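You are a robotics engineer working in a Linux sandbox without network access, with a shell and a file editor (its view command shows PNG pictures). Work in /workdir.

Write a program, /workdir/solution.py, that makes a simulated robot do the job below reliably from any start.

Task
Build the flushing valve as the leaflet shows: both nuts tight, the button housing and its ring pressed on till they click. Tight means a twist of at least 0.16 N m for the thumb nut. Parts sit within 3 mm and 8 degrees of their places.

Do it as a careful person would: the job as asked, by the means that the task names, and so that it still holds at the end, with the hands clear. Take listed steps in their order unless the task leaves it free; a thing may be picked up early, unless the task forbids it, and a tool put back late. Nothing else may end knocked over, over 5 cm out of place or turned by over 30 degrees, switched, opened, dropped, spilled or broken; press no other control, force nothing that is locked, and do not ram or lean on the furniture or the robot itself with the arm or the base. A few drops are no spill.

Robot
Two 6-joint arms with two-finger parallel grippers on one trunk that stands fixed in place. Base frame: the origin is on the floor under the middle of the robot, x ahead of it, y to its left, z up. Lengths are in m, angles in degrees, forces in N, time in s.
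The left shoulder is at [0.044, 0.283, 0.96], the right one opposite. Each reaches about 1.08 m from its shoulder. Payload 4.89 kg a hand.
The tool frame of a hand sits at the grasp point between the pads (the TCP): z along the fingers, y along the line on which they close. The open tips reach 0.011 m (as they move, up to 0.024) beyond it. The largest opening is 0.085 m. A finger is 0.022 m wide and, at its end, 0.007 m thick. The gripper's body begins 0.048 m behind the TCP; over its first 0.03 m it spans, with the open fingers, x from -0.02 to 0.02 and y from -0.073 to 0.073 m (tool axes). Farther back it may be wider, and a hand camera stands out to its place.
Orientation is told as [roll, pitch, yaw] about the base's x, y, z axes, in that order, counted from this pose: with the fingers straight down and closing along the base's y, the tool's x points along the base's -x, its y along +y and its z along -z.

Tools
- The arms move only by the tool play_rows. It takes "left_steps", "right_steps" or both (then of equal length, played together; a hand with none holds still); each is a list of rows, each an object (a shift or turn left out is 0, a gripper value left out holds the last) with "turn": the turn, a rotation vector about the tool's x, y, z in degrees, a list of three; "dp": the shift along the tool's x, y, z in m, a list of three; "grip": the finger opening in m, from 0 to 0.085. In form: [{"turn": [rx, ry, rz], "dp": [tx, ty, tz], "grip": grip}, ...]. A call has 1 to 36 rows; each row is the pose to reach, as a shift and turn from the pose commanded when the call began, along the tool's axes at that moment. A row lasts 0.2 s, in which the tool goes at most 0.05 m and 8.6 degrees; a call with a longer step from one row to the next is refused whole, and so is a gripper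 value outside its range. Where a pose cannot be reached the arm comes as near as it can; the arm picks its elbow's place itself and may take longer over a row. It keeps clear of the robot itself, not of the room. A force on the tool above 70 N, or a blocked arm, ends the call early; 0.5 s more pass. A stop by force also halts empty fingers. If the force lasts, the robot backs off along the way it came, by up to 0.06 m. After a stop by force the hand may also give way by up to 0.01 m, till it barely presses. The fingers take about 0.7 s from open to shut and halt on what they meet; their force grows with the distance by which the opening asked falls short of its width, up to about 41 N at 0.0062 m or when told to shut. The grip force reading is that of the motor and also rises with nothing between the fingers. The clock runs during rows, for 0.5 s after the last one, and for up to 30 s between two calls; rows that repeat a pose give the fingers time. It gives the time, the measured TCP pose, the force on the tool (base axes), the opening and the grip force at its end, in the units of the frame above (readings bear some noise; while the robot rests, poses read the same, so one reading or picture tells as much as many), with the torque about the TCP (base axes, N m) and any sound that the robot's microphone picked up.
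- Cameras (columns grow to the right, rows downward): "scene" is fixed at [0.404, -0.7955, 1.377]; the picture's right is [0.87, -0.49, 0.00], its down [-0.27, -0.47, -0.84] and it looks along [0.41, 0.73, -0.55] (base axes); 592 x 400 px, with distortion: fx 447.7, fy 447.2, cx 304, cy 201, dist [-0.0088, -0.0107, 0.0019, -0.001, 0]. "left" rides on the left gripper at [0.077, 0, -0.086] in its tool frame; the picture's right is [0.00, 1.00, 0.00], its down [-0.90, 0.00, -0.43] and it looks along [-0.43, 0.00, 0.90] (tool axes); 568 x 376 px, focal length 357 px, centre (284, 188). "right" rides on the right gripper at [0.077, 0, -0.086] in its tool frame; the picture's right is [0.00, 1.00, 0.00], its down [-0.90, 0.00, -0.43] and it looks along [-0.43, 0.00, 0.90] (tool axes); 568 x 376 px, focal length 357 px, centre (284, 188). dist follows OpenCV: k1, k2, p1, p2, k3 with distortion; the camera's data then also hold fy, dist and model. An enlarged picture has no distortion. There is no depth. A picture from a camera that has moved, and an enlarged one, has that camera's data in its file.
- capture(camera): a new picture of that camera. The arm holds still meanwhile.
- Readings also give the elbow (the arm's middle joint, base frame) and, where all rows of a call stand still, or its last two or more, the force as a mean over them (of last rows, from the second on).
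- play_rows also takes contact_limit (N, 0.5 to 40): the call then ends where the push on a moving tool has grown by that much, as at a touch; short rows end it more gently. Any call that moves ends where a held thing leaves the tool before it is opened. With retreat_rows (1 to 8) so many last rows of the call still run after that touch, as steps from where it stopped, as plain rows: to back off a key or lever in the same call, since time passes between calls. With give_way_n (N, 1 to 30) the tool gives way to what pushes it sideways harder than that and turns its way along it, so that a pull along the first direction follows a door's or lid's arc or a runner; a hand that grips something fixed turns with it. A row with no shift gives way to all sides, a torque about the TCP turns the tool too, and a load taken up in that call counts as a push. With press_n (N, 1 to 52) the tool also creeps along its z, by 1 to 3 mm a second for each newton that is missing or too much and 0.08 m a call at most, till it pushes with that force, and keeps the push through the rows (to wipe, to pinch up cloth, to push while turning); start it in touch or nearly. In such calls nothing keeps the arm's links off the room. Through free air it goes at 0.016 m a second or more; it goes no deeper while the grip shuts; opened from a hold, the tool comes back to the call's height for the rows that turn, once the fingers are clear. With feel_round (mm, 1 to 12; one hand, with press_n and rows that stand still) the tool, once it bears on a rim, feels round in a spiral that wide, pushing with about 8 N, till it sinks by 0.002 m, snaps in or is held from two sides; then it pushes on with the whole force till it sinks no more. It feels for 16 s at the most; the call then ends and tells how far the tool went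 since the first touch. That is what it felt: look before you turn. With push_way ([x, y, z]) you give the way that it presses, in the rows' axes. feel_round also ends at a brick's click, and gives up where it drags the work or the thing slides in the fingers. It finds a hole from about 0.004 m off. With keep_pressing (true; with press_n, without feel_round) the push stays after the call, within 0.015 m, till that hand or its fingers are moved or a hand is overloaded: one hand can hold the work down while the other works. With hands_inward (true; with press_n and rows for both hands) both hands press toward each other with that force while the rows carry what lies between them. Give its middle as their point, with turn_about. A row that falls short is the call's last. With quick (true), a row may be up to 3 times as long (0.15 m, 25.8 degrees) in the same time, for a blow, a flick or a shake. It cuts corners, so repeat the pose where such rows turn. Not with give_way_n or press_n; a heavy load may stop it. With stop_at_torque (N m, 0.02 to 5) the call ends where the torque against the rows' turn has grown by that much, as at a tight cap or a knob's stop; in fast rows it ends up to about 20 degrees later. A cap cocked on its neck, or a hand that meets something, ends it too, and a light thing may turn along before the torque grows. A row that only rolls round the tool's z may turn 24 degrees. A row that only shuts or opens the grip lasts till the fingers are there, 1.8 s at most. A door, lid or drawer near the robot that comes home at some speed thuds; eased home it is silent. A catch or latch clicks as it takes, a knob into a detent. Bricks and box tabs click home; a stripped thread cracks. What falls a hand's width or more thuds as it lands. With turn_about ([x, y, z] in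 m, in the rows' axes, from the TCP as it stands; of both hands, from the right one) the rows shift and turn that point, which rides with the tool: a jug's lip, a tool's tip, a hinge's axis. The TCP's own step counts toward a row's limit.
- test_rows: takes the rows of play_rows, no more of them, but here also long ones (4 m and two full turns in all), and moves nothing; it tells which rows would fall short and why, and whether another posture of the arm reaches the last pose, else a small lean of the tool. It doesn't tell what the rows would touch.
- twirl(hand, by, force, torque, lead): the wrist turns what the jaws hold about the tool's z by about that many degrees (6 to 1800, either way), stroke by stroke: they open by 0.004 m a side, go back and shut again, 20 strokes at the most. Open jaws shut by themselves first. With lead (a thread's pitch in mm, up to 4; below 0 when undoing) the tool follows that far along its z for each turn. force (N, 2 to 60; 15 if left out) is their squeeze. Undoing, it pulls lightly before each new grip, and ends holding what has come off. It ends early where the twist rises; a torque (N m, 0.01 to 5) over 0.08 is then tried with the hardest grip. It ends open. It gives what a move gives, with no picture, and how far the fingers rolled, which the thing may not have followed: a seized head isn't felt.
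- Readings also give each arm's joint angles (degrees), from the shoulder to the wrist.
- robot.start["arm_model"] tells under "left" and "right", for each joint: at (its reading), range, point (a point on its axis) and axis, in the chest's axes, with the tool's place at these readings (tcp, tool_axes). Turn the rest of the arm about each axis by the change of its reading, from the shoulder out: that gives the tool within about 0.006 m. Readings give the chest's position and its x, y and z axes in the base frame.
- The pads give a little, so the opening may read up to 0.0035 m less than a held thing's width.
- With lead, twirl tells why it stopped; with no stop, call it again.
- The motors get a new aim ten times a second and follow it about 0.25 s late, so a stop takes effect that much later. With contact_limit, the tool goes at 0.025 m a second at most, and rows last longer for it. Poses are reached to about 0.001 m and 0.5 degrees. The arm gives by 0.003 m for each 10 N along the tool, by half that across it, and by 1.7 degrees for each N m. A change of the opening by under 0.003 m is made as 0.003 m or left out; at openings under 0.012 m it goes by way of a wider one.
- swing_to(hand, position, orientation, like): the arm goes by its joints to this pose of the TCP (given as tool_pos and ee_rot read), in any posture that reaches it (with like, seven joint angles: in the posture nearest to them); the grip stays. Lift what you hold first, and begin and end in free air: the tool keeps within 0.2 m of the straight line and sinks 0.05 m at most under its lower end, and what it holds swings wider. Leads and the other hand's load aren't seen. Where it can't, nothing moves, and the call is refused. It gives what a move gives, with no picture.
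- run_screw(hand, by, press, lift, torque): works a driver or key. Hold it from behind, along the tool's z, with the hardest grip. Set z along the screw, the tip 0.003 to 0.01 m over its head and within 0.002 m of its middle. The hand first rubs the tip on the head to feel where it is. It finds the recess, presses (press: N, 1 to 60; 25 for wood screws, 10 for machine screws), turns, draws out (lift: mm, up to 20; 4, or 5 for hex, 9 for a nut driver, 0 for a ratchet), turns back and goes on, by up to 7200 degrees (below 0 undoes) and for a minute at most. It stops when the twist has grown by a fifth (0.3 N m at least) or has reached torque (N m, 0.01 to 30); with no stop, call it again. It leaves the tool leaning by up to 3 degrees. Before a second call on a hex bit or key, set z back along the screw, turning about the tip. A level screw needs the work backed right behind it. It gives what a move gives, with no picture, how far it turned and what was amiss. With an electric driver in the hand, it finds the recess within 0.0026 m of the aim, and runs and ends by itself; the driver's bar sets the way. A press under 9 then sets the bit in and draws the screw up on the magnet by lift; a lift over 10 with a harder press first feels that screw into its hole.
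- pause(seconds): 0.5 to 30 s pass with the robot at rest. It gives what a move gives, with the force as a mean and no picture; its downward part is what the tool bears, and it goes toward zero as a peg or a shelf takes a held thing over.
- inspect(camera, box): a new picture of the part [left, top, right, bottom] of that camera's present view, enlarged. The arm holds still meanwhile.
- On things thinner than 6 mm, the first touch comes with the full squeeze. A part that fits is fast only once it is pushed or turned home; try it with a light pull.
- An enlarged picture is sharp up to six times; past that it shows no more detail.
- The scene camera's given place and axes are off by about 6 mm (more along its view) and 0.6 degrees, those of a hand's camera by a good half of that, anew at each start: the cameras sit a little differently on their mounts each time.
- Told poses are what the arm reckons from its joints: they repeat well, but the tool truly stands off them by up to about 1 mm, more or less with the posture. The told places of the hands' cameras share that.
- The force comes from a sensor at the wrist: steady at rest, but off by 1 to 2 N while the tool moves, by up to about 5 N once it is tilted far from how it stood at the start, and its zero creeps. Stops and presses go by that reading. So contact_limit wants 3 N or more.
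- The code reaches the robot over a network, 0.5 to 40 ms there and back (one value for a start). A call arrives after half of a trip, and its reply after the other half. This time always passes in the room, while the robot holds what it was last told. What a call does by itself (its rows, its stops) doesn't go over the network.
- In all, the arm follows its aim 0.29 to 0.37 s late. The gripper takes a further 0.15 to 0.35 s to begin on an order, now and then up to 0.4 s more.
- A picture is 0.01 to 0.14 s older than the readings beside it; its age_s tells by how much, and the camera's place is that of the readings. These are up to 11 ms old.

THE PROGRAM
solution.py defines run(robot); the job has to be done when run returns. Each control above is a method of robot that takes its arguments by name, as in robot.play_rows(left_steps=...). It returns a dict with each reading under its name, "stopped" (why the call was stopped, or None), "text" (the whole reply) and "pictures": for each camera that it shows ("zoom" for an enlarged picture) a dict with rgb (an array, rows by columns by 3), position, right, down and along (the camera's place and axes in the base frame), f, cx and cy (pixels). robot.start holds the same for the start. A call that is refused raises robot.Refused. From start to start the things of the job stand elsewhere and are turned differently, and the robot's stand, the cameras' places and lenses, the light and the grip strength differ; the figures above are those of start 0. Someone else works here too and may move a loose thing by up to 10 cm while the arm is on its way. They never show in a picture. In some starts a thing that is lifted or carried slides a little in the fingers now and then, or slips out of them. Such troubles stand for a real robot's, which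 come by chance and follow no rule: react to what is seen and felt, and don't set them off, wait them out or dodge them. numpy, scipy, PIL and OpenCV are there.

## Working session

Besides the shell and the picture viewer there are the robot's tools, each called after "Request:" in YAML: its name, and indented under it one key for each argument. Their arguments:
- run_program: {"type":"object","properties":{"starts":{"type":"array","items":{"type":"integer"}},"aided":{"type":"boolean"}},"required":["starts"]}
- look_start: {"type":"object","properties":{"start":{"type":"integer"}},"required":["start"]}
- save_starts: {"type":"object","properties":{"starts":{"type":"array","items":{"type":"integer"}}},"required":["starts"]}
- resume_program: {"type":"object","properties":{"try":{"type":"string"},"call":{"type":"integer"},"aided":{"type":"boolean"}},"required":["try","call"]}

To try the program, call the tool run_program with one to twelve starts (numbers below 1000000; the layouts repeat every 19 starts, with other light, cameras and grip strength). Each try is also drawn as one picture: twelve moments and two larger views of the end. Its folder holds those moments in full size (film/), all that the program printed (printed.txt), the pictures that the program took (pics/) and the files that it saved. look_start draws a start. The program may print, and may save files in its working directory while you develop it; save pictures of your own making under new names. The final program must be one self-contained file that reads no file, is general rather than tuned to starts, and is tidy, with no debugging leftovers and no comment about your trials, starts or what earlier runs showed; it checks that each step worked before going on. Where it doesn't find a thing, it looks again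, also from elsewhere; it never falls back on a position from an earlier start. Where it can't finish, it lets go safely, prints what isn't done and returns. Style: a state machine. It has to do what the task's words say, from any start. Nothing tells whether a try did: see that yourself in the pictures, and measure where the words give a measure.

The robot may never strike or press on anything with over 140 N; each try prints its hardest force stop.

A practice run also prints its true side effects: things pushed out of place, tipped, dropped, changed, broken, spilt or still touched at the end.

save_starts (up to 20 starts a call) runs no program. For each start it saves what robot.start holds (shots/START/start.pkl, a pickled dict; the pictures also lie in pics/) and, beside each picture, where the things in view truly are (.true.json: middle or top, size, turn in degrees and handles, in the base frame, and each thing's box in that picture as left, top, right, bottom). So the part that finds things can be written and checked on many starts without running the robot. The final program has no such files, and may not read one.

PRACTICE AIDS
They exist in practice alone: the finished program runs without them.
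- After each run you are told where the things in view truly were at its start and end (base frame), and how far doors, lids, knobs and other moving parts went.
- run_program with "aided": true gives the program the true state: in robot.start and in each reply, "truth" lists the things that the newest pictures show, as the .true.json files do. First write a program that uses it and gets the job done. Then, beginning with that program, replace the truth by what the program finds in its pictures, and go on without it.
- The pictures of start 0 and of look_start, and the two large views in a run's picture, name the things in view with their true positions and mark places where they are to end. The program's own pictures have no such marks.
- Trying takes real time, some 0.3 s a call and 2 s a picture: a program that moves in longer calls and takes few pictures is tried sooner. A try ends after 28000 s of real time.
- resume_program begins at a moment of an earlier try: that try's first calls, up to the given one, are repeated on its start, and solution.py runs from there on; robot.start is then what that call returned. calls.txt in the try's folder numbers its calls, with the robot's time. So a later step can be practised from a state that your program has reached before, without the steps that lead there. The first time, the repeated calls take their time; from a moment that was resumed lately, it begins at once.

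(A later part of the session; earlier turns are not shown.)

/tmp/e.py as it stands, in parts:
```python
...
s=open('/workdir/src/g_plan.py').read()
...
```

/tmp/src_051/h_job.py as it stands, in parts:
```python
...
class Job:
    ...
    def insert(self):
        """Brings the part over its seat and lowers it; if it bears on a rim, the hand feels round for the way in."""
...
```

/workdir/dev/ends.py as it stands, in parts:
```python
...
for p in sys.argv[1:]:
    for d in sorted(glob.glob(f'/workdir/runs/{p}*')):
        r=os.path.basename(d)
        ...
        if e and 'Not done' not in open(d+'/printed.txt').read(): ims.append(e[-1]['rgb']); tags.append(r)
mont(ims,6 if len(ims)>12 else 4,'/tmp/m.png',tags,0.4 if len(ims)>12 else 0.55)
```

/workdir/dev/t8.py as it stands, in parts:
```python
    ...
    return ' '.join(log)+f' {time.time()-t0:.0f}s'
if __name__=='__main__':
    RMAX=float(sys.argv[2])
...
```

Request:
run_program:
  starts: [99,100,101,102,103,104,105,106,107,108,109,110]

```text
start 99: the program ran to its end; ended at 1116 s after 553 calls; force stops 0; side effects: none; picture: runs/051_start99/film.png
truly, at the start (base frame, m): flushing valve base middle [0.944, -0.123, 0.819], turned 152.0 degrees; valve seal middle [0.884, 0.117, 0.747], turned 175.0 degrees; overflow pipe middle [0.735, -0.193, 0.796], turned -109.0 degrees; large float middle [0.728, 0.182, 0.757], turned -172.0 degrees; small float middle [0.767, 0.049, 0.75], turned -45.0 degrees; valve bridge middle [0.912, -0.444, 0.745], turned 169.0 degrees; large button middle [0.905, -0.324, 0.752], turned -119.0 degrees; small button middle [0.96, -0.345, 0.752], turned -11.0 degrees; thumb nut middle [0.671, -0.089, 0.748], turned 152.0 degrees; thumb nut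 middle [0.743, -0.127, 0.748], turned -104.0 degrees; button housing middle [0.672, -0.372, 0.758], turned 119.0 degrees; button ring middle [0.819, -0.53, 0.747], turned 6.0 degrees
truly, at the end (base frame, m): flushing valve base middle [0.756, -0.011, 0.819], turned 132.0 degrees; valve seal middle [0.756, -0.011, 0.777], turned -175.0 degrees; overflow pipe middle [0.756, -0.011, 0.84], turned -112.0 degrees; large float middle [0.755, -0.01, 0.813], turned 154.0 degrees; small float middle [0.756, -0.01, 0.84], turned -93.0 degrees; valve bridge middle [0.756, -0.012, 0.88], turned 132.0 degrees; large button middle [0.75, -0.006, 0.923], turned -49.0 degrees; small button middle [0.763, -0.021, 0.923], turned -49.0 degrees; thumb nut middle [0.726, 0.022, 0.893], turned 37.0 degrees; thumb nut middle [0.786, -0.044, 0.893], turned -52.0 degrees; button housing middle [0.756, -0.012, 0.903], turned 130.0 degrees; button ring middle [0.756, -0.012, 0.919], turned 63.0 degrees
insert: the large button caught on its way in

start 100: the program ran to its end; ended at 1036 s after 554 calls; force stops 0; side effects: none; picture: runs/051_start100/film.png
truly, at the start (base frame, m): flushing valve base middle [0.905, -0.267, 0.819], turned -99.0 degrees; valve seal middle [0.637, -0.034, 0.747], turned 122.0 degrees; overflow pipe middle [0.729, 0.112, 0.796], turned -155.0 degrees; large float middle [0.921, -0.053, 0.757], turned 0.0 degrees; small float middle [0.681, 0.192, 0.75], turned 172.0 degrees; valve bridge middle [0.755, -0.06, 0.745], turned 84.0 degrees; large button middle [0.711, -0.164, 0.752], turned 96.0 degrees; small button middle [0.669, -0.348, 0.752], turned -71.0 degrees; thumb nut middle [0.825, -0.035, 0.748], turned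 -144.0 degrees; thumb nut middle [0.736, -0.214, 0.748], turned 97.0 degrees; button housing middle [0.688, -0.469, 0.758], turned -178.0 degrees; button ring middle [0.894, -0.413, 0.747], turned -66.0 degrees
truly, at the end (base frame, m): flushing valve base middle [0.872, -0.279, 0.819], turned -130.0 degrees; valve seal middle [0.872, -0.279, 0.777], turned 96.0 degrees; overflow pipe middle [0.872, -0.279, 0.841], turned 165.0 degrees; large float middle [0.872, -0.278, 0.813], turned -9.0 degrees; small float middle [0.872, -0.278, 0.84], turned 147.0 degrees; valve bridge middle [0.872, -0.28, 0.88], turned 50.0 degrees; large button middle [0.868, -0.285, 0.923], turned 50.0 degrees; small button middle [0.881, -0.27, 0.923], turned 50.0 degrees; thumb nut middle [0.901, -0.245, 0.893], turned -161.0 degrees; thumb nut middle [0.843, -0.313, 0.893], turned 80.0 degrees; button housing middle [0.872, -0.28, 0.903], turned -159.0 degrees; button ring middle [0.872, -0.28, 0.919], turned -76.0 degrees
pick: the nut is not where it was

start 101: the program ran to its end; ended at 1311 s after 735 calls; force stops 0; side effects: none; picture: runs/051_start101/film.png
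truly, at the start (base frame, m): flushing valve base middle [0.83, -0.088, 0.819], turned 6.0 degrees; valve seal middle [0.697, 0.353, 0.747], turned -159.0 degrees; overflow pipe middle [0.689, -0.013, 0.796], turned -118.0 degrees; large float middle [0.754, 0.191, 0.757], turned -133.0 degrees; small float middle [0.72, 0.078, 0.75], turned -116.0 degrees; valve bridge middle [0.937, -0.335, 0.745], turned -38.0 degrees; large button middle [0.98, 0.041, 0.752], turned 136.0 degrees; small button middle [0.698, -0.114, 0.752], turned -83.0 degrees; thumb nut middle [0.841, 0.138, 0.748], turned -74.0 degrees; thumb nut middle [0.862, -0.228, 0.748], turned 119.0 degrees; button housing middle [0.766, -0.38, 0.758], turned -113.0 degrees; button ring middle [0.699, -0.217, 0.747], turned 90.0 degrees
truly, at the end (base frame, m): flushing valve base middle [0.755, -0.02, 0.819], turned -14.0 degrees; valve seal middle [0.754, -0.02, 0.777], turned 137.0 degrees; overflow pipe middle [0.754, -0.021, 0.84], turned -132.0 degrees; large float middle [0.755, -0.021, 0.813], turned -145.0 degrees; small float middle [0.754, -0.02, 0.84], turned -145.0 degrees; valve bridge middle [0.754, -0.021, 0.88], turned -14.0 degrees; large button middle [0.746, -0.019, 0.923], turned -14.0 degrees; small button middle [0.766, -0.023, 0.923], turned -14.0 degrees; thumb nut middle [0.798, -0.031, 0.893], turned -123.0 degrees; thumb nut middle [0.711, -0.01, 0.893], turned -148.0 degrees; button housing middle [0.754, -0.021, 0.903], turned -129.0 degrees; button ring middle [0.754, -0.021, 0.919], turned 106.0 degrees
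pick: the large button is not where it was
aim: the right arm was stopped: stopped in row 14 (right hand): the held thing left the tool; the commanded pose is now the measured one

start 102: the program ran to its end; ended at 1258 s after 692 calls; force stops 0; side effects: none; picture: runs/051_start102/film.png
truly, at the start (base frame, m): flushing valve base middle [0.902, -0.069, 0.819], turned -33.0 degrees; valve seal middle [0.706, 0.366, 0.747], turned -127.0 degrees; overflow pipe middle [0.925, 0.1, 0.796], turned -167.0 degrees; large float middle [0.74, 0.172, 0.757], turned -68.0 degrees; small float middle [0.74, 0.028, 0.75], turned 84.0 degrees; valve bridge middle [0.872, -0.234, 0.745], turned -83.0 degrees; large button middle [0.824, 0.191, 0.752], turned -134.0 degrees; small button middle [0.689, -0.183, 0.752], turned -127.0 degrees; thumb nut middle [0.791, 0.095, 0.748], turned -16.0 degrees; thumb nut middle [0.781, -0.111, 0.748], turned -70.0 degrees; button housing middle [0.769, -0.173, 0.758], turned 80.0 degrees; button ring middle [0.748, -0.34, 0.747], turned 7.0 degrees
truly, at the end (base frame, m): flushing valve base middle [0.755, -0.01, 0.819], turned -41.0 degrees; valve seal middle [0.756, -0.01, 0.777], turned -127.0 degrees; overflow pipe middle [0.755, -0.009, 0.84], turned 167.0 degrees; large float middle [0.756, -0.009, 0.813], turned -93.0 degrees; small float middle [0.755, -0.009, 0.84], turned 59.0 degrees; valve bridge middle [0.755, -0.009, 0.88], turned -41.0 degrees; large button middle [0.75, -0.004, 0.923], turned -41.0 degrees; small button middle [0.765, -0.017, 0.923], turned -40.0 degrees; thumb nut middle [0.789, -0.039, 0.893], turned -96.0 degrees; thumb nut middle [0.721, 0.02, 0.893],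 turned -13.0 degrees; button housing middle [0.755, -0.009, 0.903], turned 55.0 degrees; button ring middle [0.755, -0.009, 0.919], turned 41.0 degrees
check: the nut is not in its place

start 103: the program ran to its end; ended at 1212 s after 655 calls; force stops 0; side effects: none; picture: runs/051_start103/film.png
truly, at the start (base frame, m): flushing valve base middle [0.887, 0.035, 0.819], turned 98.0 degrees; valve seal middle [0.707, 0.129, 0.747], turned -40.0 degrees; overflow pipe middle [0.966, 0.299, 0.796], turned 64.0 degrees; large float middle [0.856, 0.163, 0.757], turned -125.0 degrees; small float middle [0.741, 0.471, 0.75], turned 96.0 degrees; valve bridge middle [0.959, -0.16, 0.745], turned 36.0 degrees; large button middle [0.841, -0.122, 0.752], turned -148.0 degrees; small button middle [0.736, -0.028, 0.752], turned 30.0 degrees; thumb nut middle [0.716, -0.081, 0.748], turned 173.0 degrees; thumb nut middle [0.743, -0.204, 0.748], turned 102.0 degrees; button housing middle [0.834, -0.277, 0.758], turned 115.0 degrees; button ring middle [0.713, -0.324, 0.747], turned 104.0 degrees
truly, at the end (base frame, m): flushing valve base middle [0.752, 0.009, 0.819], turned 119.0 degrees; valve seal middle [0.753, 0.009, 0.777], turned -30.0 degrees; overflow pipe middle [0.752, 0.009, 0.84], turned 34.0 degrees; large float middle [0.753, 0.009, 0.813], turned -138.0 degrees; small float middle [0.753, 0.009, 0.84], turned 50.0 degrees; valve bridge middle [0.753, 0.009, 0.88], turned -60.0 degrees; large button middle [0.749, 0.016, 0.923], turned -60.0 degrees; small button middle [0.76, -0.001, 0.923], turned -60.0 degrees; thumb nut middle [0.775, -0.03, 0.893], turned 31.0 degrees; thumb nut middle [0.73, 0.049, 0.893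], turned 166.0 degrees; button housing middle [0.753, 0.009, 0.903], turned 100.0 degrees; button ring middle [0.753, 0.009, 0.919], turned 118.0 degrees

start 104: the program ran to its end; ended at 1008 s after 521 calls; force stops 0; side effects: none; picture: runs/051_start104/film.png
truly, at the start (base frame, m): flushing valve base middle [0.862, -0.182, 0.819], turned 79.0 degrees; valve seal middle [0.728, 0.146, 0.747], turned -68.0 degrees; overflow pipe middle [1.015, 0.043, 0.796], turned -30.0 degrees; large float middle [0.702, -0.172, 0.757], turned -133.0 degrees; small float middle [0.706, -0.044, 0.75], turned 17.0 degrees; valve bridge middle [0.954, -0.356, 0.745], turned 70.0 degrees; large button middle [0.752, 0.038, 0.752], turned -8.0 degrees; small button middle [0.876, -0.537, 0.752], turned 151.0 degrees; thumb nut middle [0.852, -0.005, 0.748], turned 78.0 degrees; thumb nut middle [0.643, -0.345, 0.748], turned -154.0 degrees; button housing middle [0.728, -0.415, 0.758], turned -107.0 degrees; button ring middle [0.753, -0.317, 0.747], turned 137.0 degrees
truly, at the end (base frame, m): flushing valve base middle [0.843, -0.188, 0.819], turned 67.0 degrees; valve seal middle [0.843, -0.188, 0.777], turned -78.0 degrees; overflow pipe middle [0.843, -0.188, 0.841], turned -52.0 degrees; large float middle [0.843, -0.188, 0.813], turned -126.0 degrees; small float middle [0.843, -0.188, 0.84], turned 25.0 degrees; valve bridge middle [0.844, -0.189, 0.88], turned 67.0 degrees; large button middle [0.841, -0.196, 0.923], turned 68.0 degrees; small button middle [0.848, -0.178, 0.923], turned 68.0 degrees; thumb nut middle [0.86, -0.147, 0.893], turned 78.0 degrees; thumb nut middle [0.826, -0.23, 0.893], turned -136.0 degrees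; button housing middle [0.844, -0.189, 0.903], turned -70.0 degrees; button ring middle [0.844, -0.189, 0.919], turned 115.0 degrees

start 105: the program ran to its end; ended at 1060 s after 539 calls; force stops 0; side effects: none; picture: runs/051_start105/film.png
truly, at the start (base frame, m): flushing valve base middle [0.71, -0.13, 0.819], turned -134.0 degrees; valve seal middle [0.867, 0.055, 0.747], turned -75.0 degrees; overflow pipe middle [1.007, 0.096, 0.796], turned 30.0 degrees; large float middle [0.714, 0.136, 0.757], turned -176.0 degrees; small float middle [0.889, 0.162, 0.75], turned 140.0 degrees; valve bridge middle [0.876, -0.092, 0.745], turned 10.0 degrees; large button middle [0.677, 0.056, 0.752], turned 22.0 degrees; small button middle [0.912, -0.203, 0.752], turned -81.0 degrees; thumb nut middle [0.862, -0.169, 0.748], turned -97.0 degrees; thumb nut middle [0.729, -0.391, 0.748], turned 93.0 degrees; button housing middle [0.792, -0.455, 0.758], turned 133.0 degrees; button ring middle [0.753, -0.295, 0.747], turned -87.0 degrees
truly, at the end (base frame, m): flushing valve base middle [0.701, -0.086, 0.819], turned -125.0 degrees; valve seal middle [0.701, -0.086, 0.777], turned -140.0 degrees; overflow pipe middle [0.701, -0.085, 0.84], turned -35.0 degrees; large float middle [0.701, -0.086, 0.813], turned -164.0 degrees; small float middle [0.701, -0.086, 0.84], turned 76.0 degrees; valve bridge middle [0.701, -0.086, 0.88], turned 56.0 degrees; large button middle [0.696, -0.092, 0.923], turned 59.0 degrees; small button middle [0.707, -0.076, 0.923], turned 59.0 degrees; thumb nut middle [0.726, -0.049, 0.893], turned -79.0 degrees; thumb nut middle [0.675, -0.123, 0.893], turned 104.0 degrees; button housing middle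 [0.701, -0.086, 0.903], turned 158.0 degrees; button ring middle [0.701, -0.086, 0.919], turned -92.0 degrees

start 106: the program ran to its end; ended at 1096 s after 570 calls; force stops 0; side effects: none; picture: runs/051_start106/film.png
truly, at the start (base frame, m): flushing valve base middle [0.865, 0.032, 0.819], turned 172.0 degrees; valve seal middle [0.784, 0.4, 0.747], turned -77.0 degrees; overflow pipe middle [0.736, 0.197, 0.796], turned -159.0 degrees; large float middle [0.832, 0.218, 0.757], turned -138.0 degrees; small float middle [0.87, 0.326, 0.75], turned -90.0 degrees; valve bridge middle [0.868, -0.182, 0.745], turned 116.0 degrees; large button middle [0.7, -0.052, 0.752], turned 100.0 degrees; small button middle [0.743, 0.052, 0.752], turned 102.0 degrees; thumb nut middle [0.748, 0.295, 0.748], turned -100.0 degrees; thumb nut middle [0.766, -0.13, 0.748], turned -96.0 degrees; button housing middle [0.779, -0.309, 0.758], turned -113.0 degrees; button ring middle [0.769, -0.222, 0.747], turned 86.0 degrees
truly, at the end (base frame, m): flushing valve base middle [0.723, 0.047, 0.819], turned 167.0 degrees; valve seal middle [0.723, 0.047, 0.777], turned -60.0 degrees; overflow pipe middle [0.723, 0.046, 0.84], turned -171.0 degrees; large float middle [0.723, 0.047, 0.813], turned -161.0 degrees; small float middle [0.722, 0.047, 0.84], turned -106.0 degrees; valve bridge middle [0.723, 0.047, 0.88], turned 168.0 degrees; large button middle [0.715, 0.049, 0.923], turned -13.0 degrees; small button middle [0.734, 0.045, 0.923], turned -13.0 degrees; thumb nut middle [0.767, 0.037, 0.893], turned -170.0 degrees; thumb nut middle [0.679, 0.056, 0.893], turned -175.0 degrees; button housing middle [0.723, 0.047, 0.903],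 turned -50.0 degrees; button ring middle [0.723, 0.047, 0.919], turned 111.0 degrees
check: the small button is not in its place

start 107: the program ran to its end; ended at 1063 s after 537 calls; force stops 0; side effects: none; picture: runs/051_start107/film.png
truly, at the start (base frame, m): flushing valve base middle [0.71, 0.022, 0.819], turned 4.0 degrees; valve seal middle [0.925, 0.075, 0.747], turned -145.0 degrees; overflow pipe middle [0.841, -0.022, 0.796], turned 118.0 degrees; large float middle [0.811, 0.195, 0.757], turned -95.0 degrees; small float middle [0.677, 0.158, 0.75], turned -37.0 degrees; valve bridge middle [0.994, -0.13, 0.745], turned 88.0 degrees; large button middle [0.782, -0.231, 0.752], turned -45.0 degrees; small button middle [0.937, -0.028, 0.752], turned -27.0 degrees; thumb nut middle [0.721, -0.137, 0.748], turned -160.0 degrees; thumb nut middle [0.73, -0.264, 0.748], turned 176.0 degrees; button housing middle [0.912, -0.381, 0.758], turned -86.0 degrees; button ring middle [0.95, -0.271, 0.747], turned 36.0 degrees
truly, at the end (base frame, m): flushing valve base middle [0.71, 0.016, 0.819], turned -8.0 degrees; valve seal middle [0.71, 0.016, 0.777], turned -100.0 degrees; overflow pipe middle [0.71, 0.016, 0.84], turned 110.0 degrees; large float middle [0.709, 0.017, 0.813], turned -133.0 degrees; small float middle [0.709, 0.016, 0.84], turned -60.0 degrees; valve bridge middle [0.71, 0.017, 0.88], turned 172.0 degrees; large button middle [0.701, 0.019, 0.923], turned -11.0 degrees; small button middle [0.721, 0.016, 0.923], turned -11.0 degrees; thumb nut middle [0.755, 0.01, 0.893], turned 122.0 degrees; thumb nut middle [0.666, 0.023, 0.893], turned 113.0 degrees; button housing middle [0.71, 0.017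, 0.903], turned -64.0 degrees; button ring middle [0.71, 0.017, 0.919], turned 86.0 degrees

start 108: the program ran to its end; ended at 1198 s after 608 calls; force stops 0; side effects: none; picture: runs/051_start108/film.png
truly, at the start (base frame, m): flushing valve base middle [0.801, -0.089, 0.819], turned 168.0 degrees; valve seal middle [0.699, 0.332, 0.747], turned 178.0 degrees; overflow pipe middle [0.73, 0.219, 0.796], turned -103.0 degrees; large float middle [0.779, 0.325, 0.757], turned -69.0 degrees; small float middle [0.888, 0.208, 0.75], turned -20.0 degrees; valve bridge middle [0.947, -0.173, 0.745], turned -59.0 degrees; large button middle [0.773, 0.018, 0.752], turned 86.0 degrees; small button middle [0.81, 0.099, 0.752], turned 79.0 degrees; thumb nut middle [0.992, 0.014, 0.748], turned 151.0 degrees; thumb nut middle [1.051, -0.137, 0.748], turned -163.0 degrees; button housing middle [0.891, -0.366, 0.758], turned 13.0 degrees; button ring middle [0.738, -0.274, 0.747], turned 93.0 degrees
truly, at the end (base frame, m): flushing valve base middle [0.753, -0.025, 0.819], turned 132.0 degrees; valve seal middle [0.753, -0.026, 0.777], turned 174.0 degrees; overflow pipe middle [0.753, -0.025, 0.84], turned -136.0 degrees; large float middle [0.752, -0.026, 0.813], turned -103.0 degrees; small float middle [0.753, -0.025, 0.84], turned -52.0 degrees; valve bridge middle [0.753, -0.025, 0.88], turned -47.0 degrees; large button middle [0.748, -0.019, 0.923], turned -47.0 degrees; small button middle [0.761, -0.034, 0.923], turned -47.0 degrees; thumb nut middle [0.783, -0.059, 0.893], turned 64.0 degrees; thumb nut middle [0.723, 0.008, 0.893], turned -87.0 degrees; button housing middle [0.753, -0.025, 0.903], turned 10.0 degrees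; button ring middle [0.753, -0.025, 0.919], turned -149.0 degrees

start 109: the program ran to its end; ended at 1145 s after 636 calls; force stops 0; side effects: none; picture: runs/051_start109/film.png
truly, at the start (base frame, m): flushing valve base middle [0.89, 0.034, 0.819], turned 157.0 degrees; valve seal middle [0.701, 0.232, 0.747], turned -147.0 degrees; overflow pipe middle [0.677, -0.201, 0.796], turned 156.0 degrees; large float middle [0.814, 0.218, 0.757], turned -150.0 degrees; small float middle [0.665, -0.033, 0.75], turned -32.0 degrees; valve bridge middle [0.91, -0.149, 0.745], turned -116.0 degrees; large button middle [0.898, -0.261, 0.752], turned -131.0 degrees; small button middle [0.986, -0.383, 0.752], turned 51.0 degrees; thumb nut middle [0.748, -0.06, 0.748], turned -98.0 degrees; thumb nut middle [0.813, -0.208, 0.748], turned 1.0 degrees; button housing middle [0.747, -0.319, 0.758], turned -93.0 degrees; button ring middle [0.794, -0.399, 0.747], turned -2.0 degrees
truly, at the end (base frame, m): flushing valve base middle [0.725, 0.068, 0.819], turned 166.0 degrees; valve seal middle [0.725, 0.068, 0.777], turned -115.0 degrees; overflow pipe middle [0.725, 0.068, 0.841], turned 172.0 degrees; large float middle [0.724, 0.068, 0.813], turned 176.0 degrees; small float middle [0.724, 0.067, 0.84], turned -60.0 degrees; valve bridge middle [0.726, 0.068, 0.88], turned 166.0 degrees; large button middle [0.718, 0.07, 0.923], turned -14.0 degrees; small button middle [0.738, 0.066, 0.923], turned -15.0 degrees; thumb nut middle [0.769, 0.057, 0.893], turned 3.0 degrees; thumb nut middle [0.681, 0.079, 0.893], turned 125.0 degrees; button housing middle [0.726, 0.068, 0.903], turned -62.0 degrees; button ring middle [0.726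, 0.068, 0.919], turned 106.0 degrees
aim: the right arm was stopped: stopped in row 6 (right hand): the held thing left the tool; the commanded pose is now the measured one
aim: the right arm was stopped: stopped in row 18 (right hand): the held thing left the tool; the commanded pose is now the measured one

start 110: the program ran to its end; ended at 1139 s after 573 calls; force stops 0; side effects: none; picture: runs/051_start110/film.png
truly, at the start (base frame, m): flushing valve base middle [0.845, 0.132, 0.819], turned -88.0 degrees; valve seal middle [0.835, 0.471, 0.747], turned 11.0 degrees; overflow pipe middle [1.025, 0.233, 0.796], turned -150.0 degrees; large float middle [0.912, 0.257, 0.757], turned 177.0 degrees; small float middle [0.931, 0.418, 0.75], turned -82.0 degrees; valve bridge middle [0.998, 0.088, 0.745], turned 26.0 degrees; large button middle [0.664, -0.214, 0.752], turned -23.0 degrees; small button middle [0.692, 0.161, 0.752], turned -18.0 degrees; thumb nut middle [0.706, 0.083, 0.748], turned 178.0 degrees; thumb nut middle [0.788, -0.103, 0.748], turned -110.0 degrees; button housing middle [0.858, -0.071, 0.758], turned 97.0 degrees; button ring middle [0.7, -0.034, 0.747], turned 67.0 degrees
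truly, at the end (base frame, m): flushing valve base middle [0.827, 0.128, 0.819], turned -105.0 degrees; valve seal middle [0.827, 0.127, 0.777], turned -62.0 degrees; overflow pipe middle [0.827, 0.128, 0.84], turned 165.0 degrees; large float middle [0.826, 0.128, 0.813], turned 116.0 degrees; small float middle [0.827, 0.128, 0.84], turned -66.0 degrees; valve bridge middle [0.828, 0.128, 0.88], turned -105.0 degrees; large button middle [0.83, 0.136, 0.923], turned -105.0 degrees; small button middle [0.824, 0.117, 0.923], turned -105.0 degrees; thumb nut middle [0.839, 0.171, 0.893], turned 37.0 degrees; thumb nut middle [0.816, 0.084, 0.893], turned -13.0 degrees; button housing middle [0.828, 0.128, 0.903], turned 171.0 degrees; button ring middle [0.828, 0.128, 0.919], turned 143.0 degrees
```

```bash
cd /workdir && ls runs/051_start102 runs/051_start102/film; ls runs/051_start102/pics | wc -l; ls runs/051_start102/pics | tail -5; tail -12 runs/051_start102/calls.txt | cut -c1-220; grep -n twirl runs/051_start102/calls.txt | cut -c1-300
```

```text
runs/051_start102:
calls.txt
film
film.png
pics
printed.txt
solution.py

runs/051_start102/film:
00_0s.png
01_36s.png
02_76s.png
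03_125s.png
04_179s.png
05_260s.png
06_361s.png
07_498s.png
08_700s.png
09_897s.png
10_1084s.png
11_1258s.png
360
732_zoom.png
745_zoom.json
745_zoom.png
746_zoom.json
746_zoom.png
681 1241.5 s play_rows
682 1244.5 s play_rows
683 1246.2 s play_rows
684 1247.6 s play_rows
685 1249.0 s play_rows
686 1250.0 s pause
687 1250.1 s inspect
688 1250.9 s inspect
689 1252.2 s play_rows
690 1253.2 s pause
691 1257.5 s play_rows
692 1258.5 s pause
464:464 700.3 s twirl
466:466 765.9 s twirl
468:468 802.4 s twirl
547:547 965.2 s twirl
549:549 1029.6 s twirl
551:551 1055.9 s twirl
```

View /workdir/runs/051_start102/film.png

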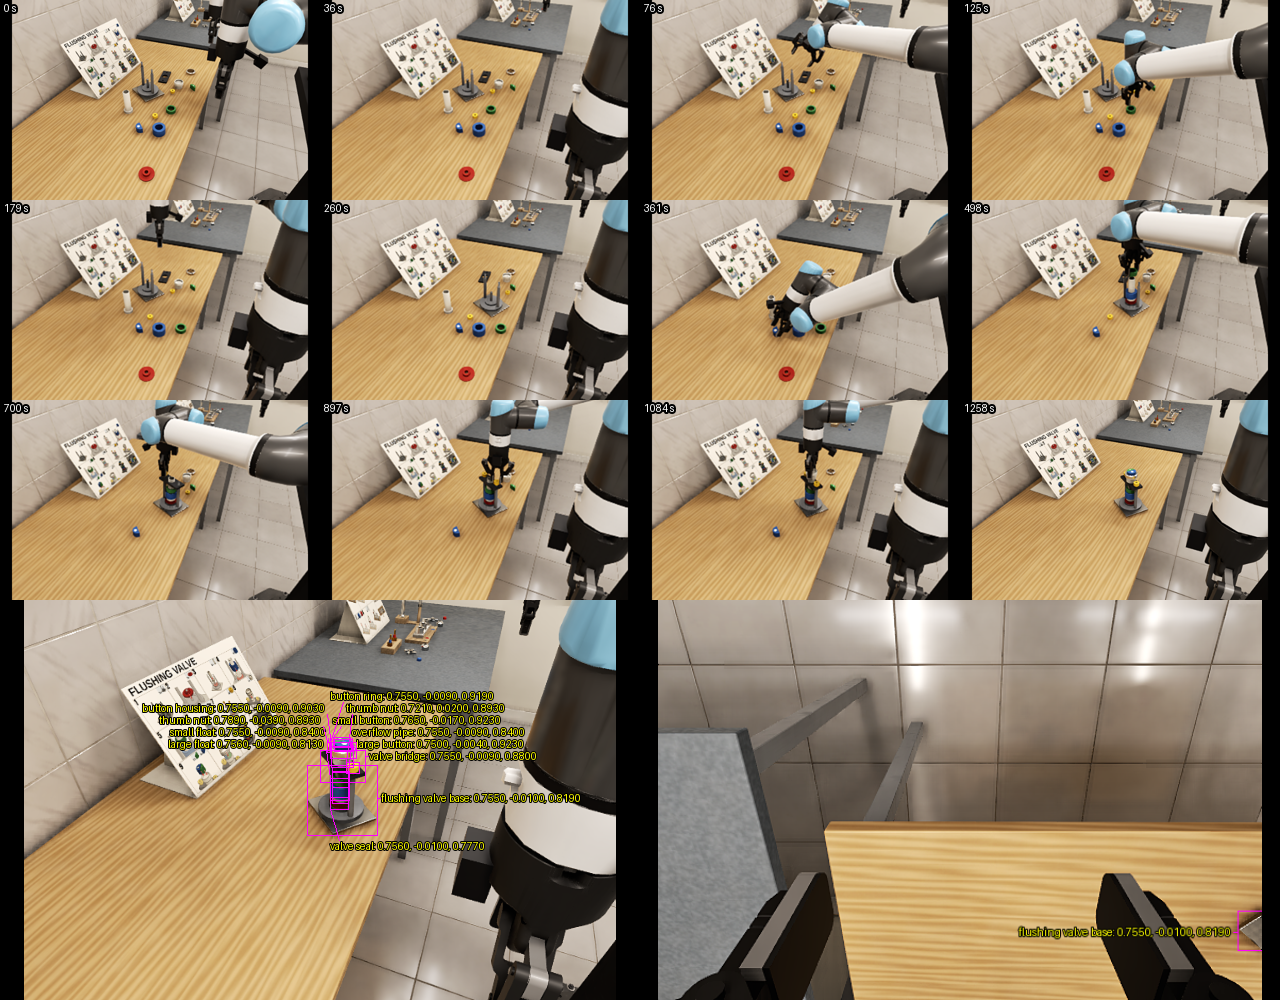

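```bash
cd /workdir && cat > dev/tops.py <<'P'
import glob,os,sys,cv2,numpy as np
ims=[]
for p in sys.argv[1:]:
  for d in sorted(glob.glob(f'/workdir/runs/{p}*'),key=lambda s:int(s.split('start')[1])):
    z=sorted(glob.glob(d+'/pics/*_zoom.png'),key=lambda s:int(os.path.basename(s).split('_')[0]))
    im=cv2.imread(z[-1]); s=320/max(im.shape[:2]); im=cv2.resize(im,None,fx=s,fy=s,interpolation=cv2.INTER_AREA)
    c=np.zeros((320,320,3),np.uint8); c[:im.shape[0],:im.shape[1]]=im
    cv2.putText(c,os.path.basename(d),(4,16),0,0.55,(0,255,255),2); ims.append(c)
while len(ims)%4: ims.append(np.zeros_like(ims[0]))
cv2.imwrite('/tmp/m.png',np.vstack([np.hstack(ims[i:i+4]) for i in range(0,len(ims),4)]))
P
python3 dev/tops.py 051; sed -n 455,556p runs/051_start102/calls.txt | awk '{printf "%s:%s ", $1,$4}'
```

```text
455:inspect 456:play_rows 457:play_rows 458:play_rows 459:play_rows 460:play_rows 461:play_rows 462:play_rows 463:play_rows 464:twirl 465:play_rows 466:twirl 467:play_rows 468:twirl 469:play_rows 470:play_rows 471:play_rows 472:pause 473:inspect 474:inspect 475:play_rows 476:play_rows 477:play_rows 478:pause 479:play_rows 480:pause 481:inspect 482:inspect 483:capture 484:play_rows 485:pause 486:play_rows 487:play_rows 488:pause 489:capture 490:play_rows 491:pause 492:capture 493:inspect 494:play_rows 495:pause 496:capture 497:inspect 498:inspect 499:play_rows 500:pause 501:capture 502:inspect 503:inspect 504:play_rows 505:pause 506:play_rows 507:play_rows 508:pause 509:capture 510:inspect 511:inspect 512:play_rows 513:pause 514:capture 515:play_rows 516:pause 517:capture 518:play_rows 519:pause 520:capture 521:play_rows 522:pause 523:inspect 524:play_rows 525:play_rows 526:inspect 527:play_rows 528:play_rows 529:play_rows 530:play_rows 531:play_rows 532:play_rows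 533:pause 534:inspect 535:inspect 536:inspect 537:play_rows 538:play_rows 539:play_rows 540:play_rows 541:play_rows 542:play_rows 543:play_rows 544:play_rows 545:play_rows 546:play_rows 547:twirl 548:play_rows 549:twirl 550:play_rows 551:twirl 552:play_rows 553:play_rows 554:play_rows 555:pause 556:inspect 
```

View /tmp/m.png

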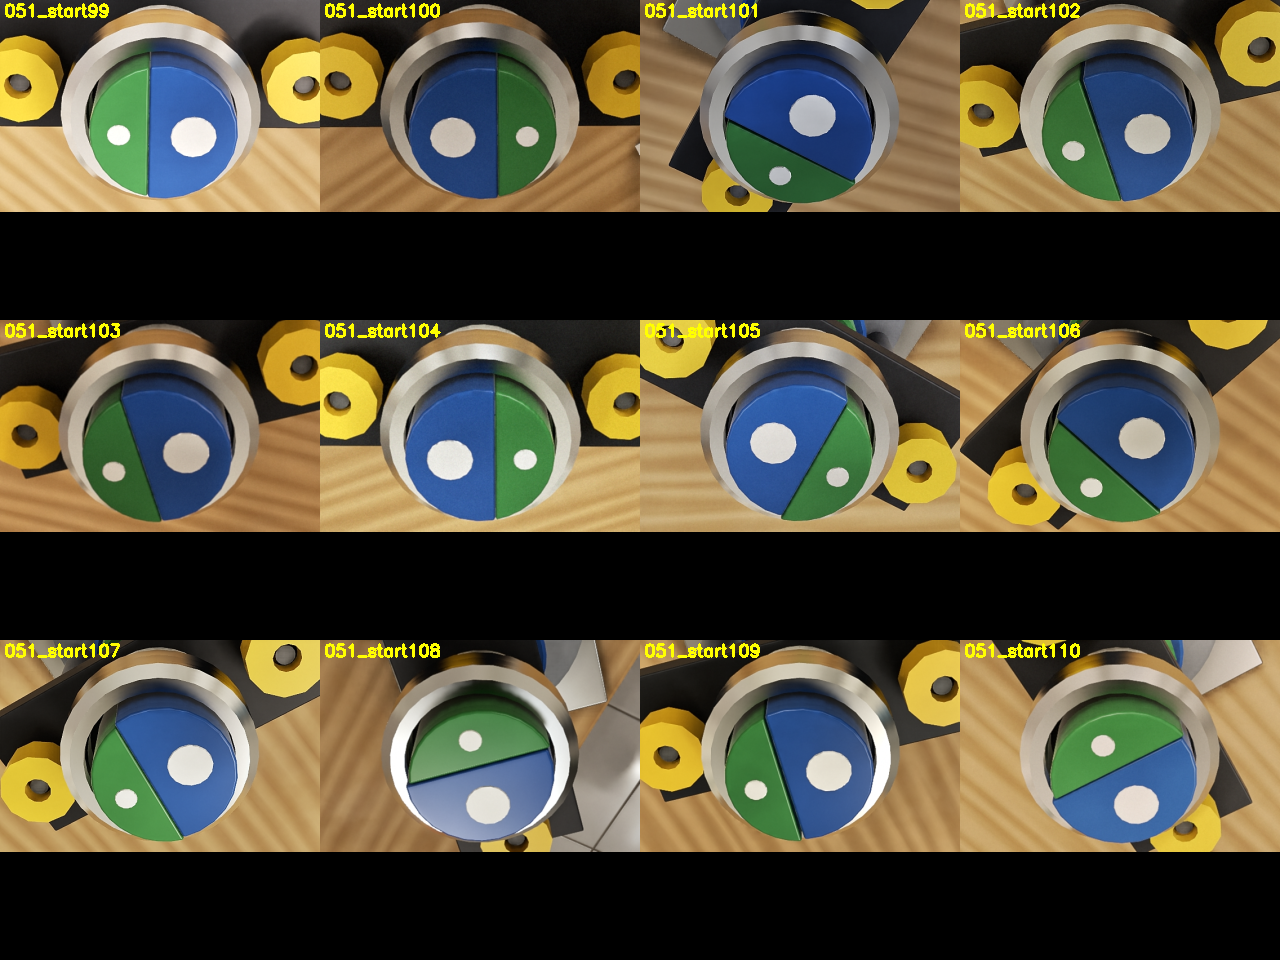

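```bash
cd /workdir && cat > /tmp/ev.py <<'P'
import glob,os,sys,cv2,numpy as np
def pics(r):
    return sorted(glob.glob(f'/workdir/runs/{r}/pics/*.png'),key=lambda s:int(os.path.basename(s).split('_')[0]))
def mont(fs,n=8,w=160,out='/tmp/m.png'):
    ims=[]
    for f in fs:
        im=cv2.imread(f); s=w/im.shape[1]; im=cv2.resize(im,None,fx=s,fy=s,interpolation=cv2.INTER_AREA)
        h=int(w*0.67); c=np.zeros((h,w,3),np.uint8); c[:min(h,im.shape[0]),:im.shape[1]]=im[:h,:w]
        cv2.putText(c,os.path.basename(f)[:-4],(2,11),0,0.4,(0,0,255),1); ims.append(c)
    while len(ims)%n: ims.append(np.zeros_like(ims[0]))
    cv2.imwrite(out,np.vstack([np.hstack(ims[i:i+n]) for i in range(0,len(ims),n)]))
if __name__=='__main__':
    fs=[f for f in pics(sys.argv[1]) if 'zoom' in f][int(sys.argv[2]):int(sys.argv[3])]
    mont(fs,int(sys.argv[4]) if len(sys.argv)>4 else 10,1280//(int(sys.argv[4]) if len(sys.argv)>4 else 10),sys.argv[5] if len(sys.argv)>5 else '/tmp/m.png')
P
python3 /tmp/ev.py 051_start109 35 300 12 /tmp/m109.png; python3 /tmp/ev.py 051_start101 40 300 12 /tmp/m101.png
```

```text
(no output)
```

View /tmp/m109.png

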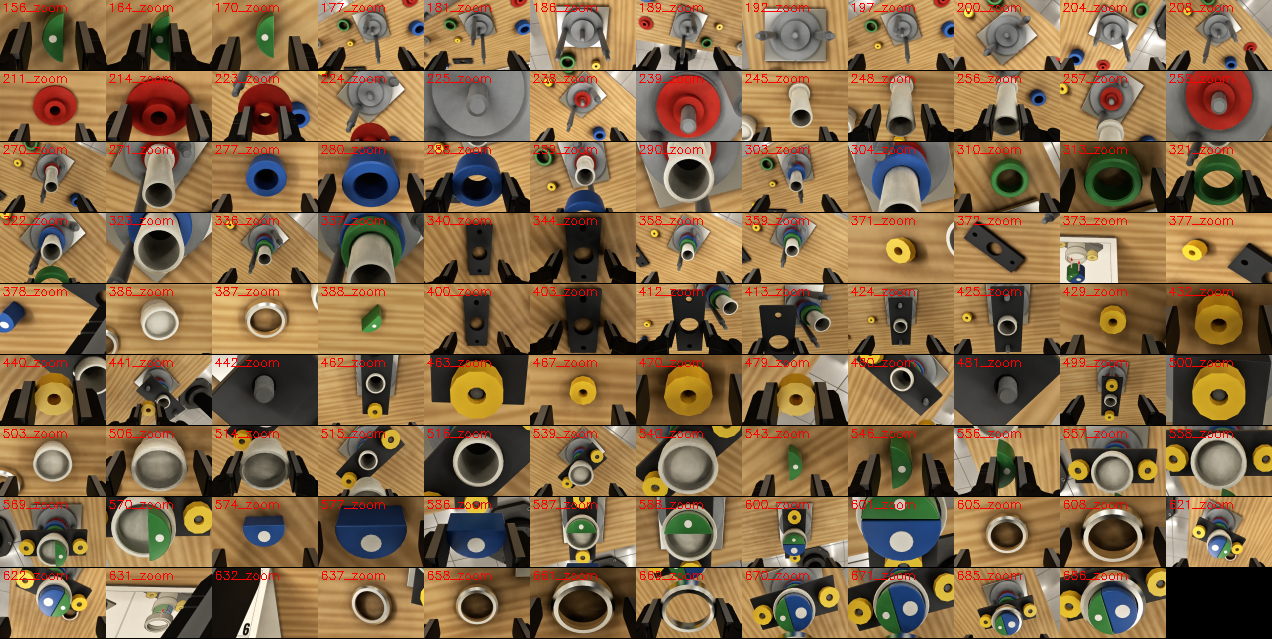

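View /tmp/m101.png

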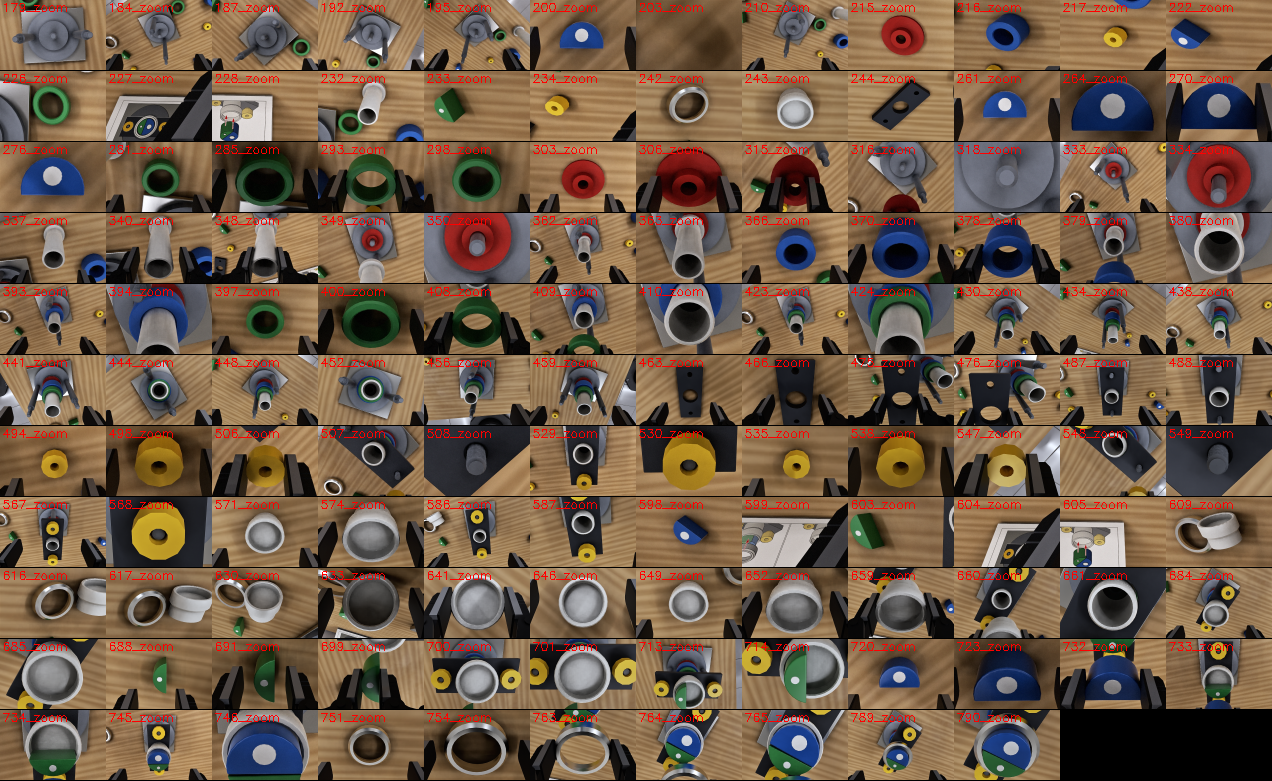

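```bash
cd /workdir && python3 - <<'P'
import sys; sys.path.insert(0,'/tmp')
from ev import *
import re
def zooms_by_call(r):
    calls=[l.split() for l in open(f'/workdir/runs/{r}/calls.txt')]
    shots=[int(c[0]) for c in calls if c[-1] in('inspect','capture')]
    fs=[f for f in pics(r) if not os.path.basename(f).startswith('000')]
    return calls,shots,fs
c,s,fs=zooms_by_call('051_start102'); print(len(s),len(fs))
m=dict(zip(s,fs))
a=[m[k] for k in (473,474,481,482) if k in m]
c,s,fs=zooms_by_call('051_start106'); m=dict(zip(s,fs)); print(len(s),len(fs))
cap=[int(x[0]) for x in c if x[-1]=='capture']; print(cap)
k=[x for x in cap if x>300][0]
b=[m[x] for x in s if x<k][-4:]
mont(a+b,4,320)
P
```

```text
177 177
145 145
[6, 14, 19, 26, 35, 39, 42, 45, 469, 473, 476, 479, 482, 489, 493, 496, 499]
```

View /tmp/m.png

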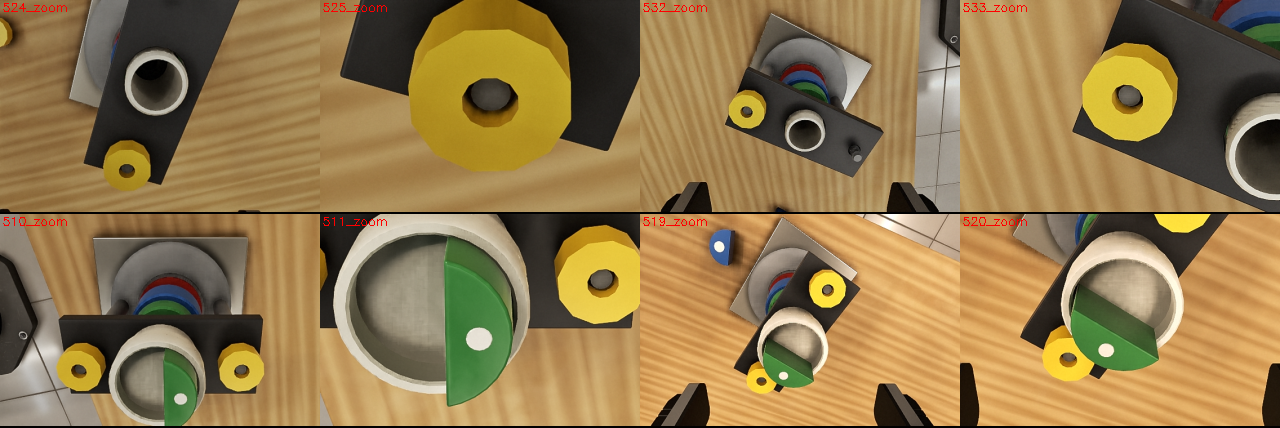

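```bash
cd /workdir && grep -n "def sits" -A22 src/g_plan.py; grep -n "^STEPS" -B22 -A18 src/*.py | cut -c1-170
```

```text
225:    def sits(self, part, step, over=2.5):
226-        """Whether the part stands in line with this step's seat, and at most so many mm over it."""
227-        off = inverse(self.base.pose @ step.seat) @ part.pose
228-        return (norm(off[:2, 3]) < 2.5 * MM and -4 * MM < off[2, 3] < over * MM and tilt(off) < 6
229-                and abs(wrapped(heading(off[:3, 0]), PERIODS.get(part.kind, 1))) < 6)
230-
231-    def builders(self, spot, spare=0.0):
232-        """The arms that can build the valve at this spot."""
233-        return [arm for arm in self.arms if arm.distance_to(spot) <= self.BUILD_RADIUS - spare]
234-
235-    def room_to_come_down(self, hold, where, obstacles):
236-        """How much room the open hand has on its way down to the part at this pose; below zero if out of reach."""
237-        arm, tool = hold.arm, hold.tool_for(where)
238-        if not (hold.is_handy(where) and arm.reaches(tool, 0.002)
239-                and arm.reaches(shifted(tool, (hold.depth(where) + 5 * MM) * EZ), 0.002)):
240-            return -1.0
241-        return min(arm.clearance(step, hold.grip.opening, obstacles) for step in arm.column(tool, 0.2))
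242-
243-    def holds(self, part, where, arms, grip, lean, obstacles):
244-        """Yields the holds by which the part can be taken up at this pose, the easiest first."""
245-        def strain(hold):
246-            posture = hold.arm.posture(hold.tool_for(where))
247-            return abs(posture.roll) + 1000 * posture.stretch
src/g_plan.py-83-
src/g_plan.py-84-@dataclass(frozen=True)
src/g_plan.py-85-class Step:
src/g_plan.py-86-    """A part, what it is aimed at and, in mm in the base's frame: the height at which its foot meets that,
src/g_plan.py-87-    the height and the x of its seat, how near to the seat it has to get in the fingers, how far over the seat
src/g_plan.py-88-    it is let go, by how much it keeps aside (x) down to which height, and, if it has to click,
src/g_plan.py-89-    the gap and the height at which the finger tips press it."""
src/g_plan.py-90-    kind: str
src/g_plan.py-91-    guide: str
src/g_plan.py-92-    entry: float
src/g_plan.py-93-    z: float
src/g_plan.py-94-    x: float = 0
src/g_plan.py-95-    near: float = 4
src/g_plan.py-96-    drop: float = 0
src/g_plan.py-97-    aside: tuple = None
src/g_plan.py-98-    press: tuple = None
src/g_plan.py-99-
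src/g_plan.py-100-    @property
src/g_plan.py-101-    def seat(self):
src/g_plan.py-102-        return pose(np.array([self.x, 0, self.z]) * MM)
src/g_plan.py-103-
src/g_plan.py-104-
src/g_plan.py:105:STEPS = [
src/g_plan.py-106-    Step("seal", "pin", 82, 30, near=12),
src/g_plan.py-107-    Step("pipe", "pin", 82, 44, near=12),
src/g_plan.py-108-    Step("large float", "pipe", 157, 56, near=60, drop=20),
src/g_plan.py-109-    Step("small float", "pipe", 157, 90, near=45),
src/g_plan.py-110-    Step("bridge", "base", 159, 135),
src/g_plan.py-111-    Step("nut", "stud", 159, 145, x=45, near=11),
src/g_plan.py-112-    Step("nut", "stud", 159, 145, x=-45, near=11),
src/g_plan.py-113-    Step("housing", "pipe", 157, 145, near=10, press=(0, 171)),
src/g_plan.py-114-    Step("small button", "housing", 181, 171, x=0.4, aside=(-3.5, 173.5)),
src/g_plan.py-115-    Step("large button", "housing", 195, 171, aside=(-1.5, 186)),
src/g_plan.py-116-    Step("ring", "housing", 195, 171, near=9, press=(45, 186)),
src/g_plan.py-117-]
src/g_plan.py-118-TWIRL_STROKE = (0, 30, 60, 90)
src/g_plan.py-119-FINISHED_VALVE = np.vstack([SURFACES["base"]] + [apply(step.seat, SURFACES[step.kind]) for step in STEPS])
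src/g_plan.py-120-
src/g_plan.py-121-
src/g_plan.py-122-@dataclass
src/g_plan.py-123-class Hold:
```

```bash
cd /workdir && grep -h -i "twirl" runs/047_start9[0-8]/log.txt | grep -i torque | cut -c1-330 | head -8; diff <(sed -n '/def tighten/,/def press/p' dev/good_047.py | head -17) <(sed -n '/def tighten/,/def press/p' solution.py) && echo same
```

```text
[ 564.3 #351]     twirl {'hand': 'right', 'by': 1800, 'force': 15, 'torque': 0.22, 'lead': 1.25} stopped= None [] F [0.1, 0.0, 0.3] T [0.01, 0.01, 0.0] z [0.7673, 0.0462, 0.919] [-0.4, -0.1, -130.2] gap 0.0372
[ 630.5 #353]     twirl {'hand': 'right', 'by': 1800, 'force': 15, 'torque': 0.22, 'lead': 1.25} stopped= None [] F [0.4, -0.2, 0.3] T [0.02, 0.07, 0.01] z [0.767, 0.0458, 0.9184] [0.1, -0.1, -130.7] gap 0.036
[ 667.8 #355]     twirl {'hand': 'right', 'by': 1800, 'force': 15, 'torque': 0.22, 'lead': 1.25} stopped= the twist at the wrist rose to the torque asked for [] F [0.0, 0.1, 0.4] T [-0.01, -0.01, 0.01] z [0.7676, 0.0458, 0.9206] [0.4, 0.4, -19.2] gap 0.036
[ 769.9 #387]     twirl {'hand': 'right', 'by': 1800, 'force': 15, 'torque': 0.22, 'lead': 1.25} stopped= None [] F [-0.2, -0.2, 0.2] T [0.02, -0.02, 0.02] z [0.6835, 0.08, 0.918] [-0.4, 0.4, -117.2] gap 0.0376
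[ 836.2 #389]     twirl {'hand': 'right', 'by': 1800, 'force': 15, 'torque': 0.22, 'lead': 1.25} stopped= None [] F [0.4, -0.2, 0.1] T [0.03, 0.06, 0.0] z [0.6829, 0.0808, 0.9191] [0.4, 0.2, -117.3] gap 0.0376
[ 862.5 #391]     twirl {'hand': 'right', 'by': 1800, 'force': 15, 'torque': 0.22, 'lead': 1.25} stopped= the twist at the wrist rose to the torque asked for [] F [-0.1, 0.1, 0.6] T [-0.01, 0.0, 0.0] z [0.683, 0.0805, 0.9211] [0.3, -0.6, -25.9] gap 0.0372
[ 747.9 #501]     twirl {'hand': 'left', 'by': 1800, 'force': 15, 'torque': 0.22, 'lead': 1.25} stopped= None [] F [-0.2, -0.3, -0.1] T [0.06, -0.04, -0.01] z [0.8201, 0.0801, 0.9189] [0.1, -0.1, -163.9] gap 0.036
[ 812.9 #503]     twirl {'hand': 'left', 'by': 1800, 'force': 15, 'torque': 0.22, 'lead': 1.25} stopped= None [] F [-0.6, 0.0, -0.1] T [0.01, -0.08, -0.01] z [0.8199, 0.0797, 0.9196] [0.3, -0.6, -163.4] gap 0.036
17a18
>     def press(self):
```

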